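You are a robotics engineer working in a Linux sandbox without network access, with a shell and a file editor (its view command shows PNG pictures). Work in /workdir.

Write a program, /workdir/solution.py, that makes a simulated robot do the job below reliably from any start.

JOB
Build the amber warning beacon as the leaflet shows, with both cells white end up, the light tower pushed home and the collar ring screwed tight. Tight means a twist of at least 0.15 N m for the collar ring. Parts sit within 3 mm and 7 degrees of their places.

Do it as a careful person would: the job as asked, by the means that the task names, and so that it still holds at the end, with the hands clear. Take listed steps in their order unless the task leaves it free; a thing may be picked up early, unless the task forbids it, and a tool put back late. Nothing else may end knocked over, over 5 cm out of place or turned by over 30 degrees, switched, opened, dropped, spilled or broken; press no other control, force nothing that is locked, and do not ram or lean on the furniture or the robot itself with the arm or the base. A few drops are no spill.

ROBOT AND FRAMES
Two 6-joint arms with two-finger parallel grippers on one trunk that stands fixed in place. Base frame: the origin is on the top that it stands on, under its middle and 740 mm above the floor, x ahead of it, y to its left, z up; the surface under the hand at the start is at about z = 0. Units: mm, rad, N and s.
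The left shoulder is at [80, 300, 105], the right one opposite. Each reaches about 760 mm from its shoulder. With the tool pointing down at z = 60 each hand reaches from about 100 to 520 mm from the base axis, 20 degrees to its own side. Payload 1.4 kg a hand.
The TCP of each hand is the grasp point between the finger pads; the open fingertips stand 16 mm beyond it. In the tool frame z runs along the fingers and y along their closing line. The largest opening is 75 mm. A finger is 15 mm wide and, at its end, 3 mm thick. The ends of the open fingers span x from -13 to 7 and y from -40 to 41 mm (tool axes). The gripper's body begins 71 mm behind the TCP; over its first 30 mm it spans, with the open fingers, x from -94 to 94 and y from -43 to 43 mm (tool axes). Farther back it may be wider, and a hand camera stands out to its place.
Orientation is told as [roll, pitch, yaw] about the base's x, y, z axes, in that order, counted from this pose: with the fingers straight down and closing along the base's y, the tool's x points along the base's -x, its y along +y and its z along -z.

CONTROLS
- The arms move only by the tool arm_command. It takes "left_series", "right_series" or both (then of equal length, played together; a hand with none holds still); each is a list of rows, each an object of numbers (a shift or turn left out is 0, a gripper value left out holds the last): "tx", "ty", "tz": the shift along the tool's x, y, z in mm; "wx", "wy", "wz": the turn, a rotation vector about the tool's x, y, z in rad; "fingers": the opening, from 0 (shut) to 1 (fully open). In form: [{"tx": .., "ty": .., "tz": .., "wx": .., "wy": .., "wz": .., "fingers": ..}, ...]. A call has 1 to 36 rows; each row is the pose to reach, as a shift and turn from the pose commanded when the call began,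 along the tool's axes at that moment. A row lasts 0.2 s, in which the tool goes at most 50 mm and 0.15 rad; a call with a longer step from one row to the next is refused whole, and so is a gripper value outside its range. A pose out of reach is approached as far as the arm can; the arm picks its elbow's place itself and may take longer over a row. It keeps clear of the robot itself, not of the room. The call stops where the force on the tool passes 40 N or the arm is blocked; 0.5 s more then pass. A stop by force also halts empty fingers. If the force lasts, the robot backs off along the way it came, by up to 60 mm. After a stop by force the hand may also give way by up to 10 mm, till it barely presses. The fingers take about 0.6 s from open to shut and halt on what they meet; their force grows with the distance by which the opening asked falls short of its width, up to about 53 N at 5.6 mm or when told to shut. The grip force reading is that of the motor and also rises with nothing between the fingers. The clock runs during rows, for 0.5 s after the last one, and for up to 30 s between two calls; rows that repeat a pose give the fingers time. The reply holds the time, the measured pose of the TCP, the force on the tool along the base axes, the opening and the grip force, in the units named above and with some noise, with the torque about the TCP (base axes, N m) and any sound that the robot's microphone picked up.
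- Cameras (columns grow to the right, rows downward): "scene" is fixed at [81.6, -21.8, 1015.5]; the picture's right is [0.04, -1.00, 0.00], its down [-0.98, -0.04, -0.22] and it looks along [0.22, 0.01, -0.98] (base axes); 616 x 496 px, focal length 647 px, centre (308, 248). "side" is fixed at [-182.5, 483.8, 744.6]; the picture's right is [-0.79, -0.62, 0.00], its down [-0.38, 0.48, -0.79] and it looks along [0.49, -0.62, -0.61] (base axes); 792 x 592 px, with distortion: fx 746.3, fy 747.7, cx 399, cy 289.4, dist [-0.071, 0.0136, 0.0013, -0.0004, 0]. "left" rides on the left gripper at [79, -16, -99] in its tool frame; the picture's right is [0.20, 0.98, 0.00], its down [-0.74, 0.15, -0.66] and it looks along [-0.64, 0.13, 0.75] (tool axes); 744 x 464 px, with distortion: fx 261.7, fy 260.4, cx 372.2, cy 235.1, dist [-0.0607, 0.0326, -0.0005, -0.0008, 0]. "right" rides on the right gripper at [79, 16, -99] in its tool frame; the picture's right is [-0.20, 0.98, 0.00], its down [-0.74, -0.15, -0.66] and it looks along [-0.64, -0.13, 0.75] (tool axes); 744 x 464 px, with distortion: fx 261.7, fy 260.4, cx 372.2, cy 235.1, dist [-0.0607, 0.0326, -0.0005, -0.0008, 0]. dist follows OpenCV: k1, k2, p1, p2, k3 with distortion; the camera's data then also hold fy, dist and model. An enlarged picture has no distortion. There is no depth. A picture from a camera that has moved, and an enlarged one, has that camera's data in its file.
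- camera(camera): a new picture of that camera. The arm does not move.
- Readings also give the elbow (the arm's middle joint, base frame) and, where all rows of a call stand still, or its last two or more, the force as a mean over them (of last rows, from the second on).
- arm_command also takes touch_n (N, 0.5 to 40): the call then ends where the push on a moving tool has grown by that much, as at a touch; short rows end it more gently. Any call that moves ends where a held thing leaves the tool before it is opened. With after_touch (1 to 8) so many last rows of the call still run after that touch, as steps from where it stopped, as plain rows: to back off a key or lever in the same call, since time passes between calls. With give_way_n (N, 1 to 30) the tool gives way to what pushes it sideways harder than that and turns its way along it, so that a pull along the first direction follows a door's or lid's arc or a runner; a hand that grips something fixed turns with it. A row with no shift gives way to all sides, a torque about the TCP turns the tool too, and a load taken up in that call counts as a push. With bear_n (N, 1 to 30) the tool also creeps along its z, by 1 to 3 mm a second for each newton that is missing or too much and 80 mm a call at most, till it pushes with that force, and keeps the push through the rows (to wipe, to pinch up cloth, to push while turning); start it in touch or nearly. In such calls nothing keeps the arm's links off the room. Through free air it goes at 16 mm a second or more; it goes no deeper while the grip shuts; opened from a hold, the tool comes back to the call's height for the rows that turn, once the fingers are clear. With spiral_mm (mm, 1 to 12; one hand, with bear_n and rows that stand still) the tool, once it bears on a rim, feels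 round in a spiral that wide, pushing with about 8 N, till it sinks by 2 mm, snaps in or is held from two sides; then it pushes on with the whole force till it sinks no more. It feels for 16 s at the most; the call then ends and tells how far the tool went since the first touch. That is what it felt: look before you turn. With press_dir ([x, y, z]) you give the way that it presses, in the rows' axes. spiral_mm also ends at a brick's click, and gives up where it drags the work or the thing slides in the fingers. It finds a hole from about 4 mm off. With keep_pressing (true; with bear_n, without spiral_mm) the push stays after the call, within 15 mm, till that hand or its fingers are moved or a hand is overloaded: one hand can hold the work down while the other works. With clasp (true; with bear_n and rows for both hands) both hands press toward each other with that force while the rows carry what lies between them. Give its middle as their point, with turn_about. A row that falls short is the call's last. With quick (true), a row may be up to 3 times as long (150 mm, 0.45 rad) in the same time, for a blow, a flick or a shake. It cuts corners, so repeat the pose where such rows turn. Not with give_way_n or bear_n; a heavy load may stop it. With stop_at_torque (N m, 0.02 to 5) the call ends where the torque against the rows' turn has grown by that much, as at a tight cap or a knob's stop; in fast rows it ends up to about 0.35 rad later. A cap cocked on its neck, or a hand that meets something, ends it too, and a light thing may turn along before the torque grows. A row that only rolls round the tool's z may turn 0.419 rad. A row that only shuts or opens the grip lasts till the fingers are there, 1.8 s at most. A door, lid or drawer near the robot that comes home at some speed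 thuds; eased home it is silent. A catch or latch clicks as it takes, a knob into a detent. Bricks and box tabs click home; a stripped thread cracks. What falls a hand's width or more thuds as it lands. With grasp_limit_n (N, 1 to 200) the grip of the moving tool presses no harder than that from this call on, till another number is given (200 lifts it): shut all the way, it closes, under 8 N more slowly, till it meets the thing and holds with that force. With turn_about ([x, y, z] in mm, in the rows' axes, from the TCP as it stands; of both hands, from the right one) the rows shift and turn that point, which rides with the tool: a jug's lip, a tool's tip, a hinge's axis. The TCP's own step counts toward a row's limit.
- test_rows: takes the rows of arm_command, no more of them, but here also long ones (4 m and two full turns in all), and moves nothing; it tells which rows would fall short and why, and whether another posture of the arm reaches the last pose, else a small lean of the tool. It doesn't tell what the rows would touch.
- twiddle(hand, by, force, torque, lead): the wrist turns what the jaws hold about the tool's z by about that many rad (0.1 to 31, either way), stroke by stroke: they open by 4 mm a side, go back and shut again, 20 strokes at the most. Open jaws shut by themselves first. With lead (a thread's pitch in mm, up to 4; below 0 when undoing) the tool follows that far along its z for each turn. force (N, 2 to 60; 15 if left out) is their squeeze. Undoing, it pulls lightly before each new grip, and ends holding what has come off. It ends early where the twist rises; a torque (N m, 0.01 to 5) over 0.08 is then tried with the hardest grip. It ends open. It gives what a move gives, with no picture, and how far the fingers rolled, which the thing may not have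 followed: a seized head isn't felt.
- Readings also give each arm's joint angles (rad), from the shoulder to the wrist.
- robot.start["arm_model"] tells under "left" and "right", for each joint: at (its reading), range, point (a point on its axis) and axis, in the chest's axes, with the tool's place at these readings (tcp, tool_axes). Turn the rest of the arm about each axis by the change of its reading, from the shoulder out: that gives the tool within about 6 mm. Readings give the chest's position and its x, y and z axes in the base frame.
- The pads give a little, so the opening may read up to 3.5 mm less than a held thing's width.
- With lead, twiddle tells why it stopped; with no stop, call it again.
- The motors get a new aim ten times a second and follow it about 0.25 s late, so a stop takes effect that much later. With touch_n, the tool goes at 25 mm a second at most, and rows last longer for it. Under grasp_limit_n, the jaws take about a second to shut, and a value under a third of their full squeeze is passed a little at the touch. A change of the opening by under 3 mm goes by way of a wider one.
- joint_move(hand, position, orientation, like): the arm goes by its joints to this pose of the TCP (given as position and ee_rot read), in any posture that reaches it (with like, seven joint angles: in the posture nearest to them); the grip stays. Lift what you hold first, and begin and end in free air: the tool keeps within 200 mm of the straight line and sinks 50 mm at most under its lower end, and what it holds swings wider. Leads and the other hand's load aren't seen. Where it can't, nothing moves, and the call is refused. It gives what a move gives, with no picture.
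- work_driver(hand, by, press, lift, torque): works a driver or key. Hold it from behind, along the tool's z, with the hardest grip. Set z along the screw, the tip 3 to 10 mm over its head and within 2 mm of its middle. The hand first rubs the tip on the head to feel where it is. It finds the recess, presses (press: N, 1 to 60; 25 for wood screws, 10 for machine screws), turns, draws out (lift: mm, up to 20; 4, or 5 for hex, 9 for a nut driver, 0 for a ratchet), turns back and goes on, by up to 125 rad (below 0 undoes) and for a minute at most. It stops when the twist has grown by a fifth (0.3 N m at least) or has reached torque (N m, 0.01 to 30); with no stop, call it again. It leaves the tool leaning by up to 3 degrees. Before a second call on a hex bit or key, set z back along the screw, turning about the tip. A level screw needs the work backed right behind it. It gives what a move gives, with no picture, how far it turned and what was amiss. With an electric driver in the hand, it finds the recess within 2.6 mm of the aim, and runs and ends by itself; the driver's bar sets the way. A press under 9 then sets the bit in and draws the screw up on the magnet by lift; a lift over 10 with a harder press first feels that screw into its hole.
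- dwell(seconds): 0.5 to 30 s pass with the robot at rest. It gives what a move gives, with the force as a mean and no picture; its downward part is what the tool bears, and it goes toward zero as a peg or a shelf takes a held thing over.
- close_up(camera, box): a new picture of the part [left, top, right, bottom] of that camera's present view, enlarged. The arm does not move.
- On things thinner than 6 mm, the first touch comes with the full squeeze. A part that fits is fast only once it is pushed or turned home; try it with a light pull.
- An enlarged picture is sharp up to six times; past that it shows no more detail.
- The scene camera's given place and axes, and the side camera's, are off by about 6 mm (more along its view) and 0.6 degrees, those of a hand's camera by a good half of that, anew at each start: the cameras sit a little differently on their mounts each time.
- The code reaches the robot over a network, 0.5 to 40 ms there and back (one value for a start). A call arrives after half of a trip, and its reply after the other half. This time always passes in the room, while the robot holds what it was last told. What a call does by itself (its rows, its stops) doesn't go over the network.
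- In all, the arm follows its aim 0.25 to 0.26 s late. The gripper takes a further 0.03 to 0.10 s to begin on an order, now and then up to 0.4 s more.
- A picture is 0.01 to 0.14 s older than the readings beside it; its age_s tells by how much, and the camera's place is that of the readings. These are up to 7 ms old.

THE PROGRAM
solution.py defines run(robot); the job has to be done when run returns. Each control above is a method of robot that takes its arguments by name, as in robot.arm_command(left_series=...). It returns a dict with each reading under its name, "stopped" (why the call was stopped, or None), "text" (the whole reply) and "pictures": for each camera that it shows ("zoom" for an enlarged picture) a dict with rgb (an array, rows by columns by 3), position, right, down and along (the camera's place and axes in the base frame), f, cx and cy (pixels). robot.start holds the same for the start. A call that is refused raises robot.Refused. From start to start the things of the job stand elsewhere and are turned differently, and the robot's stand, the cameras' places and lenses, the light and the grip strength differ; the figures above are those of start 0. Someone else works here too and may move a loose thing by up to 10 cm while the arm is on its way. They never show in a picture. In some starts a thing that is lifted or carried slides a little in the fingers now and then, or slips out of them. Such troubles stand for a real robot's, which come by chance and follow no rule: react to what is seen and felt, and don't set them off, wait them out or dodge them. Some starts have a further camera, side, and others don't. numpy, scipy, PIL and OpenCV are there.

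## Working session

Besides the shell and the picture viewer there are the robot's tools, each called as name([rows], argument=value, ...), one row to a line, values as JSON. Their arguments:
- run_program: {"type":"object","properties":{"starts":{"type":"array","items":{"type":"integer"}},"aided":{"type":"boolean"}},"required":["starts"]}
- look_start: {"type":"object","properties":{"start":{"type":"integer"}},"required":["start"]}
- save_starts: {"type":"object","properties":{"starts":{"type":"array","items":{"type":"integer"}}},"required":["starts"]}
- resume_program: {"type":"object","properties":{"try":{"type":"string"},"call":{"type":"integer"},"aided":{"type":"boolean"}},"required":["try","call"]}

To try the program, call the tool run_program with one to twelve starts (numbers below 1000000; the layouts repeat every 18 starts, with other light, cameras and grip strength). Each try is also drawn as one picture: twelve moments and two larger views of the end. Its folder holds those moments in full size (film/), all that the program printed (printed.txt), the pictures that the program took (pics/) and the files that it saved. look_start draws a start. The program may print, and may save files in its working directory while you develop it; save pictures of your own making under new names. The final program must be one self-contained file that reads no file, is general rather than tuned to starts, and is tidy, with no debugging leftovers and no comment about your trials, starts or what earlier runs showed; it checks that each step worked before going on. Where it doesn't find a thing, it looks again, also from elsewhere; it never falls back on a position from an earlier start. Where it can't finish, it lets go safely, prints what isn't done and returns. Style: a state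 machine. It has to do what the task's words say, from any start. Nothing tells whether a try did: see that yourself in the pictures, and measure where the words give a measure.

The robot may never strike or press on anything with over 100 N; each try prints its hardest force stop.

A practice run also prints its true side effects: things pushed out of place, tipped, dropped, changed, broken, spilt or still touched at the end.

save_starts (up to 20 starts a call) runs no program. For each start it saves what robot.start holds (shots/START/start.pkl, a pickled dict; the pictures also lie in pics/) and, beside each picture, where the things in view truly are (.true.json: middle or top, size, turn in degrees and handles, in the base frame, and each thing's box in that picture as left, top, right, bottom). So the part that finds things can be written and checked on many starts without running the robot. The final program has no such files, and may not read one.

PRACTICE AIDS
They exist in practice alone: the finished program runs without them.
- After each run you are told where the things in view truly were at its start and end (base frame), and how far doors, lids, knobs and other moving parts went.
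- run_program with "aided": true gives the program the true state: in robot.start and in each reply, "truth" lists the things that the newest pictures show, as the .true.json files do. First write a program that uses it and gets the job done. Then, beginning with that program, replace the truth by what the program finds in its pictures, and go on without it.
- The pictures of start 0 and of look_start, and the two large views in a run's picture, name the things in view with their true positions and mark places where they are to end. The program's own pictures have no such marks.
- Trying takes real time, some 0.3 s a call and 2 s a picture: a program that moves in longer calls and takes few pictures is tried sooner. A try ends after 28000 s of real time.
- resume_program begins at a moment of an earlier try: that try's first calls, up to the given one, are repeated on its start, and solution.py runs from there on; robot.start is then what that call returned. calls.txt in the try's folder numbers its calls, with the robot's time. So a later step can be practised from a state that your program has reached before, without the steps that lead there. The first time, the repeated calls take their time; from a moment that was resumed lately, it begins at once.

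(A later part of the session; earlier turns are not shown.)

View /workdir/pics/m1.png

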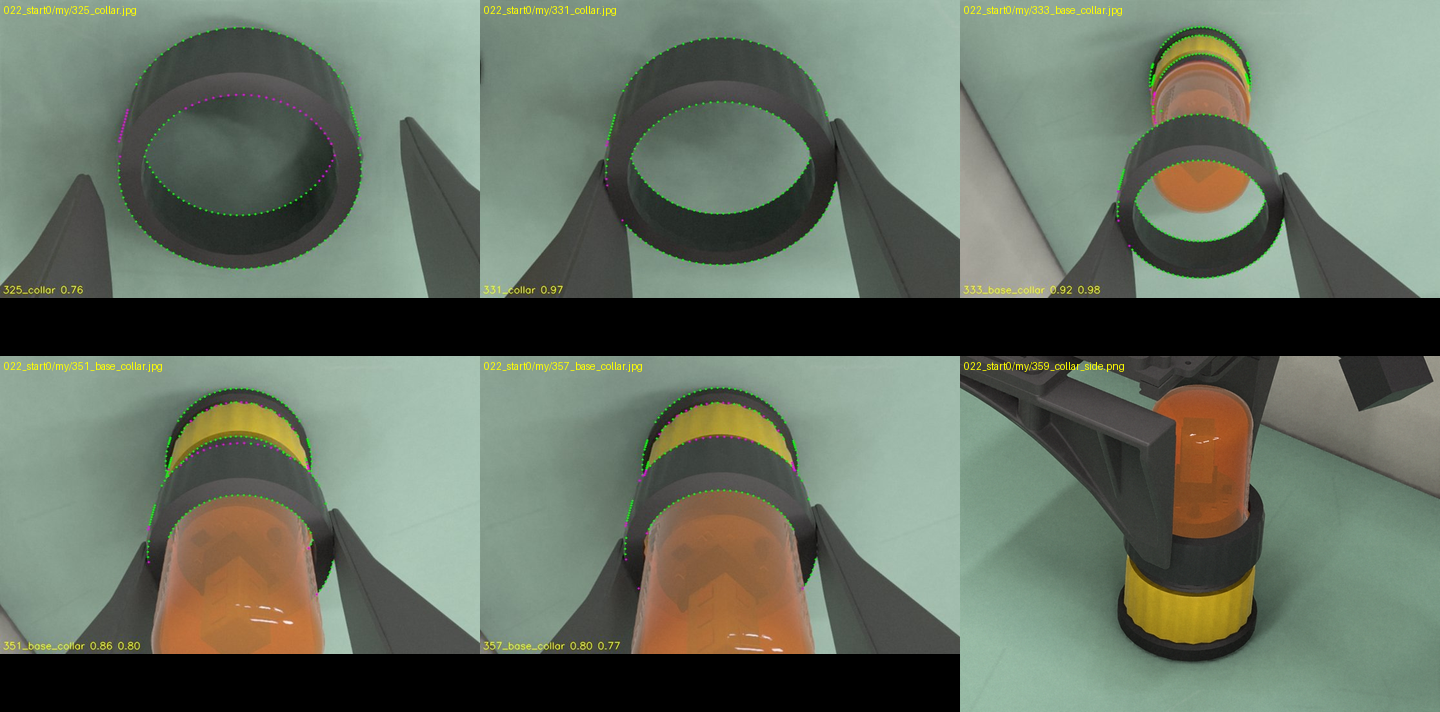

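```bash
cd /workdir && wc -l src/*.py exp/*.py
```

```text
    22 src/00_head.py
    73 src/05_geom.py
   140 src/10_shapes.py
    79 src/12_parts.py
   168 src/20_vision.py
   293 src/30_arm.py
    83 src/35_calib.py
   145 src/40_world.py
   216 src/50_plan.py
   190 src/60_skills.py
    51 exp/a_fric.py
    86 exp/ba.py
    33 exp/common.py
    97 exp/dev.py
    22 exp/e1.py
    13 exp/e2.py
    11 exp/e3.py
    21 exp/e_fric.py
     9 exp/ecommon.py
     8 exp/errs.py
    28 exp/errs2.py
    36 exp/fingers.py
    61 exp/lib0.py
    45 exp/measure.py
    47 exp/shapes_p.py
    11 exp/t1.py
    22 exp/t2.py
     7 exp/t3.py
    15 exp/t_fingers.py
  2032 total
```

```bash
cd /workdir && cat src/00_head.py src/05_geom.py src/10_shapes.py src/12_parts.py
```

```text
"""Builds the amber warning beacon: cells, flasher board, light tower, seal ring, lens and collar ring.

Parts are found in the fixed cameras and then measured in enlarged hand-camera pictures by fitting their
outlines. The same pictures calibrate each arm, whose readings are some degrees off. A state machine takes the
leaflet's steps in order, looks at the result of each one, and repeats what did not work.
Units: mm, rad, N. Poses are 4 x 4 matrices in the base frame.
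"""
import functools
import itertools

import cv2
import numpy as np
from scipy import ndimage

UP = np.array([0.0, 0.0, 1.0])
DEG = np.pi / 180


class Setback(Exception):
    """A step did not work out; the state machine looks again and decides what to repeat."""


# ---------------------------------------------------------------- geometry

def rot(vector):
    return cv2.Rodrigues(np.asarray(vector, float))[0]


def rotvec(matrix):
    return cv2.Rodrigues(np.ascontiguousarray(matrix[:3, :3]))[0].ravel()


def frame(position=(0, 0, 0), rotation=None):
    pose = np.eye(4)
    pose[:3, 3] = position
    if rotation is not None:
        pose[:3, :3] = rotation
    return pose


def upright(position, yaw=0.0):
    return frame(position, rot(UP * yaw))


def inverse(pose):
    return frame(-pose[:3, :3].T @ pose[:3, 3], pose[:3, :3].T)


def apply(pose, points):
    return np.asarray(points, float) @ pose[:3, :3].T + pose[:3, 3]


def shifted(pose, shift):
    return frame(pose[:3, 3] + shift, pose[:3, :3])


def nudged(pose, twist):
    """The pose shifted by twist[:3] and turned about its own origin by twist[3:], both in base axes."""
    return frame(pose[:3, 3] + twist[:3], rot(twist[3:]) @ pose[:3, :3])


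def twist_to(start, end):
    return np.r_[end[:3, 3] - start[:3, 3], rotvec(end[:3, :3] @ start[:3, :3].T)]


def unit(vectors):
    vectors = np.asarray(vectors, float)
    return vectors / np.maximum(np.linalg.norm(vectors, axis=-1, keepdims=True), 1e-9)


def norm(vector):
    return float(np.linalg.norm(vector))


def wrapped(angle, period=2 * np.pi):
    return (angle + period / 2) % period - period / 2


def yaw_of(pose):
    return float(np.arctan2(pose[1, 0] - pose[0, 1], pose[0, 0] + pose[1, 1]))


def tilt_of(pose):
    return float(np.arccos(np.clip(pose[2, 2], -1, 1)))


def first(items):
    return items[0]


def orthonormal(matrix):
    u, _, v = np.linalg.svd(matrix)
    return u @ v


# ---------------------------------------------------------------- shapes

# What tells the two sides of an edge apart: weights on the logarithms of red, green and blue.
CUES = {
    "dark": (-0.5, -0.5, -0.5),
    "faint": (-1.5, -1.5, -1.5),
    "light": (0.5, 0.5, 0.5),
    "white": (3.0, -2.0, 0.5),
    "yellow": (0.5, 0.5, -1.0),
    "blue": (-1.0, 0.0, 1.0),
    "red": (1.5, -1.5, 0.0),
    "amber": (1.5, -0.5, -1.0),
}
SIDES = {"in": (-1, 0), "out": (1, 0), "up": (0, 1), "down": (0, -1)}


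class Rim:
    """A level circle. Its cue colour lies to `side`; `arc` may keep only the half near to or far from the eye."""

    def __init__(self, radius, z, cue, side="in", arc=None, at=(0, 0)):
        self.radius, self.centre, self.cue, self.side, self.arc = radius, np.array([*at, z], float), cue, side, arc
        self.count = int(np.clip(2 * np.pi * radius / 1.4, 16, 90))

    def sample(self, eye):
        angles = (np.arange(self.count) + 0.5) * 2 * np.pi / self.count
        radial = np.stack([np.cos(angles), np.sin(angles), 0 * angles], 1)
        points = self.centre + self.radius * radial
        facing = (unit(eye - points) * radial).sum(1)
        keep = {None: np.ones(self.count, bool), "near": facing > 0.08, "far": facing < 0.0}[self.arc]
        outward, upward = SIDES[self.side]
        return points, np.cross(UP, radial), outward * radial + upward * UP, keep


class Flank:
    """The two outlines of an upright cylinder or cone, from (radius, z) `low` to `high`."""

    def __init__(self, low, high, cue, at=(0, 0)):
        self.low, self.high, self.cue, self.at = low, high, cue, np.array([*at, 0], float)
        self.count = int(np.clip(abs(high[1] - low[1]) / 1.4, 2, 24))

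    def sample(self, eye):
        (r0, z0), (r1, z1) = self.low, self.high
        slope = (r1 - r0) / (z1 - z0)
        away = eye - self.at
        cosine = (r0 + slope * (away[2] - z0)) / max(np.hypot(*away[:2]), 1e-6)
        angles = np.arctan2(away[1], away[0]) + np.repeat([-1, 1], self.count) * np.arccos(np.clip(cosine, -1, 1))
        radial = np.stack([np.cos(angles), np.sin(angles), 0 * angles], 1)
        heights = np.tile((np.arange(self.count) + 0.5) / self.count, 2)[:, None] * (z1 - z0)
        points = self.at + (r0 + slope * heights) * radial + (z0 + heights) * UP
        return points, unit(UP + slope * radial), -radial, np.full(len(points), abs(cosine) < 0.95)


class Line:
    """A straight edge with its cue colour toward `side`; it counts only where the eye sees the face `shown`
    and does not see the face `hidden` (both are outward normals)."""

    def __init__(self, start, end, cue, side, shown=None, hidden=None):
        self.start, self.end, self.side = np.array(start, float), np.array(end, float), np.array(side, float)
        self.cue, self.shown, self.hidden = cue, shown, hidden
        self.count = int(np.clip(norm(self.end - self.start) / 1.4, 2, 24))

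    def sample(self, eye):
        along = self.end - self.start
        points = self.start + (np.arange(self.count)[:, None] + 0.5) / self.count * along
        sight = unit(eye - self.start - along / 2)
        keep = ((self.shown is None or sight @ self.shown > 0.15)
                and (self.hidden is None or sight @ self.hidden < 0.02))
        ones = np.ones((self.count, 1))
        return points, ones * unit(along), ones * self.side, np.full(self.count, keep)


def outline(corners, cue, shown):
    """The edges of a flat polygon filled with the cue colour."""
    corners = np.array(corners, float)
    return [Line(a, b, cue, corners.mean(0) - (a + b) / 2, shown=np.array(shown, float))
            for a, b in zip(corners, np.roll(corners, -1, 0))]


def box_outline(low, high, cue):
    """The edges of a box, each counted where it parts a face that is seen from one that is not."""
    bounds, axes, edges = np.array([low, high], float), np.eye(3), []
    for face, other in itertools.permutations(range(3), 2):
        along = 3 - face - other
        for i, j in itertools.product((0, 1), repeat=2):
            ends = np.zeros((2, 3))
            ends[:, face], ends[:, other], ends[:, along] = bounds[i, face], bounds[j, other], bounds[:, along]
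            shown, hidden = (2 * i - 1) * axes[face], (2 * j - 1) * axes[other]
            edges.append(Line(*ends, cue, -hidden, shown, hidden))
    return edges


class Tube:
    """An upright solid of revolution with straight walls."""

    def __init__(self, radius, z0, z1, bore=0.0, at=(0, 0)):
        self.radius, self.z0, self.z1, self.bore, self.at = radius, z0, z1, bore, at

    def distance(self, points):
        r = np.hypot(points[..., 0] - self.at[0], points[..., 1] - self.at[1])
        sideways = np.maximum(r - self.radius, self.bore - r) if self.bore else r - self.radius
        return np.maximum(sideways, np.maximum(self.z0 - points[..., 2], points[..., 2] - self.z1))


class Box:
    def __init__(self, low, high):
        self.low, self.high = np.array(low, float), np.array(high, float)

    def distance(self, points):
        return np.maximum(self.low - points, points - self.high).max(-1)


class Wedge:
    """A board that leans back from its lower edge, which runs along y, with all that lies behind it."""

    def __init__(self, half_width, height, lean):
        self.half_width, self.height, self.lean = half_width, height, lean

    def distance(self, points):
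        x, y, z = points[..., 0], points[..., 1], points[..., 2]
        return np.max([z * np.sin(self.lean) - x * np.cos(self.lean), np.abs(y) - self.half_width, z - self.height], 0)


class Shape:
    """The edges by which a thing is recognised, the solids that it fills, and the turn about its z after which
    it looks the same again (0 for a round thing)."""

    def __init__(self, edges, solids, period=0.0):
        self.edges, self.solids, self.period = edges, solids, period
        if edges:
            samples = [edge.sample(np.array([300.0, 0, 300]))[0] for edge in edges]
            self.cues = np.concatenate([[list(CUES).index(edge.cue)] * len(points) for edge, points in zip(edges, samples)])
            self.cloud = np.vstack(samples)[::3]

    def distance(self, points):
        return np.min([solid.distance(points) for solid in self.solids], 0)

    def sample(self, eye):
        return [np.concatenate(column) for column in zip(*(edge.sample(eye) for edge in self.edges))]


# ---------------------------------------------------------------- the parts, each in its own frame (z up, 0 at its foot)

WELL_X, WELL_FLOOR, NECK_TOP = 9.2, 38.0, 53.3
POST_Y, POST_SHOULDER, POST_TIP = 14.4, 65.5, 74.0
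SEAL_HEIGHT = 3.0
SOCKET_TOP, TOWER_HALF, TOWER_HEIGHT, BLADE_LENGTH = 11.6, 6.3, 23.6, 8.1
SEAT_HEIGHTS = {"board": POST_SHOULDER, "tower": POST_SHOULDER + SOCKET_TOP, "seal": 46.0, "lens": 50.0, "collar": 45.0}


def base_shape():
    edges = [Rim(29.75, 0, "dark", "up", "near"), Rim(29.75, 7.65, "dark", "in", "far"),
             Flank((29.75, 0), (29.75, 7.65), "dark"), Rim(27.2, 7.65, "yellow", "up", "near"),
             Flank((27.3, 15), (27.3, 32), "yellow"), Rim(24.65, 33, "yellow", "out", "near"),
             Flank((24.9, 38), (24.9, 43), "dark"), Rim(24.8, 44, "dark", "in", "far"),
             Rim(20.05, NECK_TOP, "dark", "in", "far"), Rim(20.05, NECK_TOP, "faint", "down", "near")]
    solids = [Tube(29.75, 0, 7.65), Tube(27.2, 0, 32.7), Tube(24.65, 0, 44), Tube(20.05, 0, NECK_TOP - 0.8)]
    for k in (-1, 1):
        well, post = (k * WELL_X, 0), (0, k * POST_Y)
        edges += [Rim(8.5, NECK_TOP, "faint", "in", "near", well), Rim(8.15, NECK_TOP - 0.8, "faint", "in", "far", well),
                  Flank((2.65, NECK_TOP), (2.65, POST_SHOULDER), "faint", post),
                  Flank((1.66, POST_SHOULDER), (1.66, 70.8), "dark", post),
                  Flank((1.66, 70.8), (0.4, POST_TIP), "dark", post)]
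        solids += [Tube(2.65, 0, POST_SHOULDER, at=post), Tube(1.66, 0, 71, at=post), Tube(0.9, 0, POST_TIP, at=post)]
    return Shape(edges, solids, np.pi)


def cell_shape():
    return Shape([Rim(7.5, 0, "blue", "up", "near"), Flank((7.5, 0), (7.5, 18.1), "blue"),
                  Rim(7.5, 18.1, "blue", "down", "near"), Flank((7.5, 18.1), (7.5, 25.5), "white"),
                  Rim(7.5, 25.5, "white", "in", "far"), Rim(4.2, 25.5, "blue"), Rim(2.9, 26.6, "blue", "out"),
                  Rim(7.5, 0, "blue", "in", "far")],
                 [Tube(7.5, 0, 25.5), Tube(2.9, 0, 26.6)])


def board_shape():
    socket = (-8.48, -6.0, 1.3), (8.48, 6.0, SOCKET_TOP)
    edges = [Rim(18.55, 1.3, "white", "in", "far"), Rim(18.55, -0.2, "white", "up", "near")] + box_outline(*socket, "dark")
    for y in (-POST_Y, POST_Y):
        edges += [Rim(3.25, 1.3, "yellow", at=(0, y)), Rim(2.3, 1.3, "yellow", "out", at=(0, y))]
    return Shape(edges, [Tube(18.55, -0.3, 1.4), Box(*socket)], np.pi)


def tower_shape():
    """The foot of the tower is that of its white body; the blades reach below it."""
    body = (-TOWER_HALF, -TOWER_HALF, 0), (TOWER_HALF, TOWER_HALF, TOWER_HEIGHT)
    edges = box_outline(*body, "white")
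    for quarter, z in itertools.product(range(4), (4.4, 11.8, 19.2)):
        turn = rot(UP * quarter * np.pi / 2)
        lamp = [(TOWER_HALF + 0.35, 2.57 * a, z + 2.57 * b) for a, b in ((-1, -1), (1, -1), (1, 1), (-1, 1))]
        edges += outline(lamp @ turn.T, "yellow", turn[:, 0])
    for x in (-3.35, 3.35):
        edges += [Line((x + k * 1.52, 0, 0), (x + k * 1.52, 0, 2 - BLADE_LENGTH), "yellow", (-k, 0, 0)) for k in (-1, 1)]
        edges += [Line((x - 0.4, 0, -BLADE_LENGTH), (x + 0.4, 0, -BLADE_LENGTH), "yellow", UP)]
    return Shape(edges, [Box(*body)], np.pi)


def seal_shape():
    return Shape([Rim(24.85, 0, "red", "up", "near"), Rim(24.85, SEAL_HEIGHT, "red", "in", "far"),
                  Rim(20.55, SEAL_HEIGHT, "red", "out", "near"), Rim(20.55, SEAL_HEIGHT, "light", "out", "far")],
                 [Tube(24.85, 0, SEAL_HEIGHT, 20.55)])


def lens_shape():
    return Shape([Rim(24.8, 0, "amber", "up", "near"), Flank((22.2, 14), (21.25, 52), "amber"),
                  Rim(19.8, 58.7, "amber", "in", "far")],
                 [Tube(24.8, 0, 2.5), Tube(21.2, 0, 55), Tube(19.3, 0, 58.2), Tube(12, 0, 62)])


def collar_shape():
    return Shape([Rim(29.45, 0, "dark", "up", "near"), Flank((29.25, 2), (29.25, 17.5), "dark"),
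                  Rim(28.25, 19.5, "dark", "in", "far"), Rim(23.05, 19.5, "dark", "out", "near"),
                  Rim(25.8, 0, "dark", "up", "far")],
                 [Tube(29.2, 0, 17, 26.0), Tube(28.2, 17, 19.5, 23.05)])


SHAPES = {"base": base_shape(), "cell": cell_shape(), "board": board_shape(), "tower": tower_shape(),
          "seal": seal_shape(), "lens": lens_shape(), "collar": collar_shape()}
```

```bash
cd /workdir && cat src/30_arm.py
```

```text
# ---------------------------------------------------------------- the arms

TOOL_DOWN = np.diag([-1.0, 1.0, -1.0])
UPPER_ARM, FOREARM, WRIST, HAND = 264.0, np.array([-60.0, 0, 245.0]), 74.0, np.array([44.0, 0, 166.2])
FULL_OPENING, FINGERTIP, MAX_ROWS = 75.0, 16.0, 36
STIFFNESS = np.array([80.0, 80.0, 80.0, 10.0, 10.0, 10.0])
# Along a finger: z, the x of its slanting back edge, and its thickness. Its straight front edge is at x = 7.
FINGER_Z = np.array([-76, -62, -52, -45, -33, -10, 16.0])
FINGER_BACK = np.array([-96, -94, -64, -56, -45, -27.5, -4.7])
FINGER_THICKNESS = np.array([27, 27, 24.5, 21.6, 16.7, 7.3, 2.9])
# How far an arm may be off: six joint zeros, a shift and turn of its foot, a shift and turn of its tool.
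ARM_ERRORS = np.r_[[3 * DEG] * 6, [15.0] * 3, [1.2 * DEG] * 3, [1.5] * 3, [0.4 * DEG] * 3]


class Fingers:
    """Both fingers at one opening, as a solid in the tool frame, grown by `margin`."""

    def __init__(self, opening, margin):
        self.opening, self.margin = opening, margin

    def distance(self, points):
        x, y, z = points[..., 0], np.abs(points[..., 1]) - self.opening / 2, points[..., 2]
        return np.max([x - 7, np.interp(z, FINGER_Z, FINGER_BACK) - x, -y, y - np.interp(z, FINGER_Z, FINGER_THICKNESS),
                       z - FINGERTIP], 0) - self.margin


def finger_shape(opening):
    edges = []
    for k in (-1, 1):
        def at(x, y, z):
            return x, k * (opening / 2 + y), z
        edges += [Line(at(7, 3.22, 14), at(7.2, 7.32, -9.5), "dark", (0, -k, 0)),
                  Line(at(7.2, 8.15, -12.5), at(7.5, 21.6, -45), "dark", (0, -k, 0)),
                  Line(at(5.5, 0, 15.7), at(-3.2, 0, 15.7), "dark", -UP), Line(at(7, 1, 16), at(7, 1.8, 16), "dark", -UP),
                  Line(at(-6.2, 0, 14.3), at(-31, 0.86, -14), "dark", (1, 0, -0.5))]
    return Shape(edges, [Fingers(opening, -1.5)], np.pi)


@functools.lru_cache(None)
def hand_spheres(opening, side):
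    """The gripper and its camera as rows of x, y, z and radius in the tool frame."""
    rows = []
    for z, k in itertools.product((16, 13, 10, 6, 2, -3, -10, -18, -26, -35, -45, -54, -62), (-1, 1)):
        back, thickness = np.interp(z, FINGER_Z, FINGER_BACK), np.interp(z, FINGER_Z, FINGER_THICKNESS)
        for x in np.linspace(back, 7, 2 + int((7 - back) / (3.0 if z > 0 else 9.0))):
            rows += [(x, k * (opening / 2 + y), z, 0) for y in (0, thickness)]
    wide = max(opening / 2 + 13, 30)
    rows += [(x, y, -85, 15) for x in np.linspace(-83, 0, 5) for y in np.linspace(-wide, wide, 5)]
    rows += [(-50, 0, -120, 44), (-44, 0, -160, 38), (87, 17 if side == "right" else -17, -108, 21)]
    rows += [(x, 0, -122, 16) for x in (5, 30, 55)]
    return np.array(rows, float)


def cross_matrix(v):
    return np.array([[0, -v[2], v[1]], [v[2], 0, -v[0]], [-v[1], v[0], 0]])


class Arm:
    """One arm. Joint angles are as read; poses are true ones, as far as `errors` is calibrated."""

    def __init__(self, link, side):
        self.link, self.side = link, side
        start = link.reply
        model = start["arm_model"][side]
        self.foot = np.array(start["chest position"]) + [*model["point"][0][:2], 0]
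        self.limits = np.array(model["range"])[[0, 1, 3, 4, 5, 6]]
        self.limits[4] -= np.pi / 2
        if side == "left":
            self.limits[0] = -self.limits[0, ::-1]
        self.errors = np.zeros(18)
        self.command, self.lag = self.reading, np.zeros(6)
        self.home = self.joints
        self.picture = start["pictures"][side]
        self.mount = inverse(self.reading) @ camera_pose(self.picture)
        self.held, self.calibrated, self.known_outline = None, False, (None, None)

    @property
    def reading(self):
        roll, pitch, yaw = self.link.reply[self.side + "_ee_rot"]
        turn = rot([0, 0, yaw]) @ rot([0, pitch, 0]) @ rot([roll, 0, 0])
        return frame(self.link.reply[self.side + "_position"], turn @ TOOL_DOWN)

    @property
    def joints(self):
        return self.solve(self.reading, strict=False)

    @property
    def opening(self):
        return self.link.reply[self.side + "_width"]

    @property
    def pose(self):
        return self.pose_at(self.joints)

    @property
    def camera(self):
        return self.pose @ self.mount

    @property
    def handicap(self):
        """What it adds to the cost of a plan to use this arm."""
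        return 0.0 if self.calibrated else 3.0

    @property
    def outline(self):
        """The arm as it stands, in a few spheres."""
        if self.known_outline[0] is not self.link.reply:
            hand = hand_spheres(FULL_OPENING, self.side)[::4]
            spheres = np.vstack([np.c_[apply(self.pose, hand[:, :3]), hand[:, 3] + 5], self.link_spheres(self.joints)])
            self.known_outline = self.link.reply, spheres
        return self.known_outline[1]

    def chain(self, q):
        """The ideal arm: its tool pose, and each joint's axis and a point on it."""
        x, y = np.eye(3)[:2]
        base = rot(UP * q[0])
        upper, fore, wrist = (base @ rot(y * angle) for angle in np.cumsum(q[1:4]))
        tool = wrist @ rot(x * q[4]) @ rot(UP * q[5])
        points = np.cumsum([self.foot, 20 * base[:, 0], UPPER_ARM * upper[:, 2], fore @ FOREARM, WRIST * wrist[:, 2],
                            0 * UP], 0)
        axes = np.array([UP, base[:, 1], base[:, 1], base[:, 1], wrist[:, 0], tool[:, 2]])
        return frame(points[5] + tool @ HAND, tool), axes, points

    def solve(self, pose, strict=True):
        """The ideal arm's joints for a tool pose; None where it is out of reach, if strict."""
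        wrist = pose[:3, 3] - pose[:3, :3] @ HAND - self.foot
        swing = np.arctan2(wrist[1], wrist[0])
        local = rot(-UP * swing) @ pose[:3, :3]
        pitch = np.arctan2(local[0, 2], local[2, 2])
        out, high = np.hypot(*wrist[:2]) - 20 - WRIST * np.sin(pitch), wrist[2] - WRIST * np.cos(pitch)
        fore = norm(FOREARM)
        cosine = (out ** 2 + high ** 2 - UPPER_ARM ** 2 - fore ** 2) / (2 * UPPER_ARM * fore)
        if strict and abs(cosine) > 0.93:
            return None
        bend = np.arccos(np.clip(cosine, -1, 1))
        shoulder = np.arctan2(out, high) - np.arctan2(fore * np.sin(bend), UPPER_ARM + fore * np.cos(bend))
        elbow = bend - np.arctan2(FOREARM[0], FOREARM[2])
        return np.array([swing, shoulder, elbow, wrapped(pitch - shoulder - elbow),
                         np.arcsin(np.clip(-local[1, 2], -1, 1)), np.arctan2(local[1, 0], local[1, 1])])

    def corrections(self):
        foot = nudged(frame(self.foot), self.errors[6:12]) @ frame(-self.foot)
        return foot, nudged(np.eye(4), self.errors[12:])

    def pose_at(self, q):
        foot, tool = self.corrections()
        return foot @ self.chain(q + self.errors[:6])[0] @ tool

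    def joints_for(self, pose, margin=0.0):
        """The readings at which the tool truly has this pose, or None where that is beyond the arm."""
        foot, tool = self.corrections()
        true = self.solve(inverse(foot) @ pose @ inverse(tool))
        if true is None:
            return None
        q = true - self.errors[:6]
        return q if min(self.slack(q), self.slack(true)) >= margin else None

    def slack(self, q):
        return min((q - self.limits[:, 0]).min(), (self.limits[:, 1] - q).min())

    def error_jacobian(self, q, point):
        """How a point that rides with the tool is shifted and turned by each of the arm's errors."""
        pose, axes, points = self.chain(q + self.errors[:6])
        blocks = [np.vstack([np.cross(axes, point - points).T, axes.T])]
        for turn, origin in ((np.eye(3), self.foot), (pose[:3, :3], pose[:3, 3])):
            blocks.append(np.block([[turn, -cross_matrix(point - origin) @ turn], [np.zeros((3, 3)), turn]]))
        return np.hstack(blocks)

    def link_spheres(self, q):
        _, axes, points = self.chain(q + self.errors[:6])
        points = apply(self.corrections()[0], points)
        centres = [*np.linspace(points[1], points[2], 6)[1:], *np.linspace(points[2], points[3], 6)[1:],
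                   (points[3] + points[4]) / 2 - 40 * axes[4], points[4] - 40 * axes[4]]
        return np.c_[centres, np.full(len(centres), 42.0)]

    def effort(self, a, b, stride, swing):
        """How many rows it takes from one posture to another, at `stride` mm and `swing` rad a row."""
        poses = [self.chain(q)[0] for q in np.linspace(a, b, 5)]
        twists = np.array([twist_to(*pair) for pair in zip(poses, poses[1:])])
        return int(4 * max(np.linalg.norm(twists[:, :3], axis=1).max() / stride,
                           np.linalg.norm(twists[:, 3:], axis=1).max() / swing)) + 1

    @property
    def aim(self):
        """The posture that the arm was last told to take."""
        return self.solve(self.command, strict=False) + self.lag

    def play(self, path, fingers=None, adapt=True, **options):
        """Runs through these joint angles, a row each if it can, and tells why it was stopped, if it was. With
        `adapt`, most of what the arm falls short by is made up for in the next call."""
        path = [q for a, b in zip([self.aim, *path], path) for q in np.linspace(a, b, self.effort(a, b, 46, 0.14) + 1)[1:]]
        for begin in range(0, len(path), MAX_ROWS):
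            goals, rows = [self.chain(q - self.lag)[0] for q in path[begin:begin + MAX_ROWS]], []
            for goal in goals:
                step = inverse(self.command) @ goal
                rows.append(dict(zip(("tx", "ty", "tz", "wx", "wy", "wz"), map(float, (*step[:3, 3], *rotvec(step))))))
                if fingers is not None:
                    rows[-1]["fingers"] = float(np.clip(fingers / FULL_OPENING, 0, 1))
            stopped = self.link.call("arm_command", **{self.side + "_series": rows}, **options)["stopped"]
            self.command = self.chain(self.joints - self.lag)[0] if stopped else goals[-1]
            if stopped:
                return stopped
        if adapt:
            self.lag += 0.6 * np.clip(self.joints - path[-1], -0.02, 0.02)
        return None

    def sweep(self, waypoints, fingers=None):
        """Moves by the joints through these postures, at an easy pace."""
        path = [self.joints]
        for q in waypoints:
            path += list(np.linspace(path[-1], q, self.effort(path[-1], q, 30, 0.12) + 1)[1:])
        if self.play(path[1:-1] + [path[-2] * 0.3 + path[-1] * 0.7, path[-1]], fingers):
            raise Setback(f"the {self.side} arm was stopped on its way")

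    def straining(self, q, force, point, torque=0.0):
        """The aim at which the soft joints, held at `q`, push down on `point` and twist about the vertical."""
        _, axes, points = self.chain(q + self.errors[:6])
        levers = apply(inverse(self.corrections()[0]), point) - points
        return q + (np.cross(axes, levers) @ UP * -force / 1000 + axes @ UP * torque) / STIFFNESS

    def push(self, pose, force, point, rows=3):
        """Aims for a pose and, on top of that, pushes down on `point` with `force`."""
        q = self.joints_for(pose)
        if q is None or self.play([self.straining(q, force, point)] * rows, adapt=False):
            raise Setback(f"the {self.side} hand could not push")

    def line(self, goal, step):
        """The postures along a straight way to a pose, `step` mm apart."""
        start = self.pose
        twist = twist_to(start, goal)
        count = int(max(norm(twist[:3]) / step, norm(twist[3:]) / 0.1)) + 1
        path = [self.joints_for(nudged(start, twist * (k + 1) / count)) for k in range(count)]
        if any(q is None for q in path):
            raise Setback(f"a pose is out of the {self.side} arm's reach")
        return path

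    def glide(self, goal, step=12.0, tolerance=None, fingers=None):
        """Goes straight to a pose and, if a tolerance is given, corrects until it is that near."""
        for _ in range(6):
            if self.play(self.line(goal, step), fingers):
                raise Setback(f"the {self.side} hand ran into something")
            if tolerance is None or norm(twist_to(self.pose, goal)[:3]) < tolerance:
                return

    def stay(self, rows=1, fingers=None, **options):
        return self.play([self.aim] * rows, fingers, adapt=False, **options)

    def open_to(self, opening):
        """Sets the empty fingers to an opening and waits for them."""
        for _ in range(3):
            if abs(self.opening - opening) > 1.5:
                self.stay(1, opening)

    def snap(self, points, pad):
        """An enlarged picture of these points, with `pad` mm to spare around them."""
        wide = View(self.picture, self.camera)
        pixels, spare = wide.project(points), pad * wide.scale(points.mean(0))
        low, high = pixels.min(0) - spare, pixels.max(0) + spare
        size = wide.size * np.clip(((high - low) / wide.size).max(), 1 / 5.9, 1)
        corner = np.clip((low + high - size) / 2, 0, wide.size - size)
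        return View(self.link.close_up(self.side, [*corner, *(corner + size)]), self.camera)

    def find_fingers(self):
        """Corrects the camera's place on the hand by where it sees the open fingers."""
        shape, pose = finger_shape(self.opening), self.pose
        view = self.snap(apply(pose, shape.cloud[shape.cloud[:, 2] > -16]), 8)
        spread = np.r_[[5.0] * 3, [0.006] * 3]
        result = fit(view, shape, search(view, shape, pose, 9, 1.0)[1], spread, 3.0)
        result = fit(view, shape, result.pose, spread, 1.0)
        if result.quality > 0.55:
            self.mount = inverse(result.pose) @ self.camera
        return result.quality > 0.55


class Link:
    """The way to the robot; keeps the newest readings."""

    def __init__(self, robot):
        self.robot, self.reply, self.sounds = robot, robot.start, []

    def call(self, control, **arguments):
        reply = getattr(self.robot, control)(**arguments)
        self.reply = {**self.reply, **reply}
        self.sounds += [line for line in reply["text"].splitlines() if line.startswith("heard")]
        return reply

    def close_up(self, camera, box):
        return self.robot.close_up(camera=camera, box=[int(edge) for edge in box])["pictures"]["zoom"]

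    def camera(self, camera):
        return self.robot.camera(camera=camera)["pictures"][camera]
```

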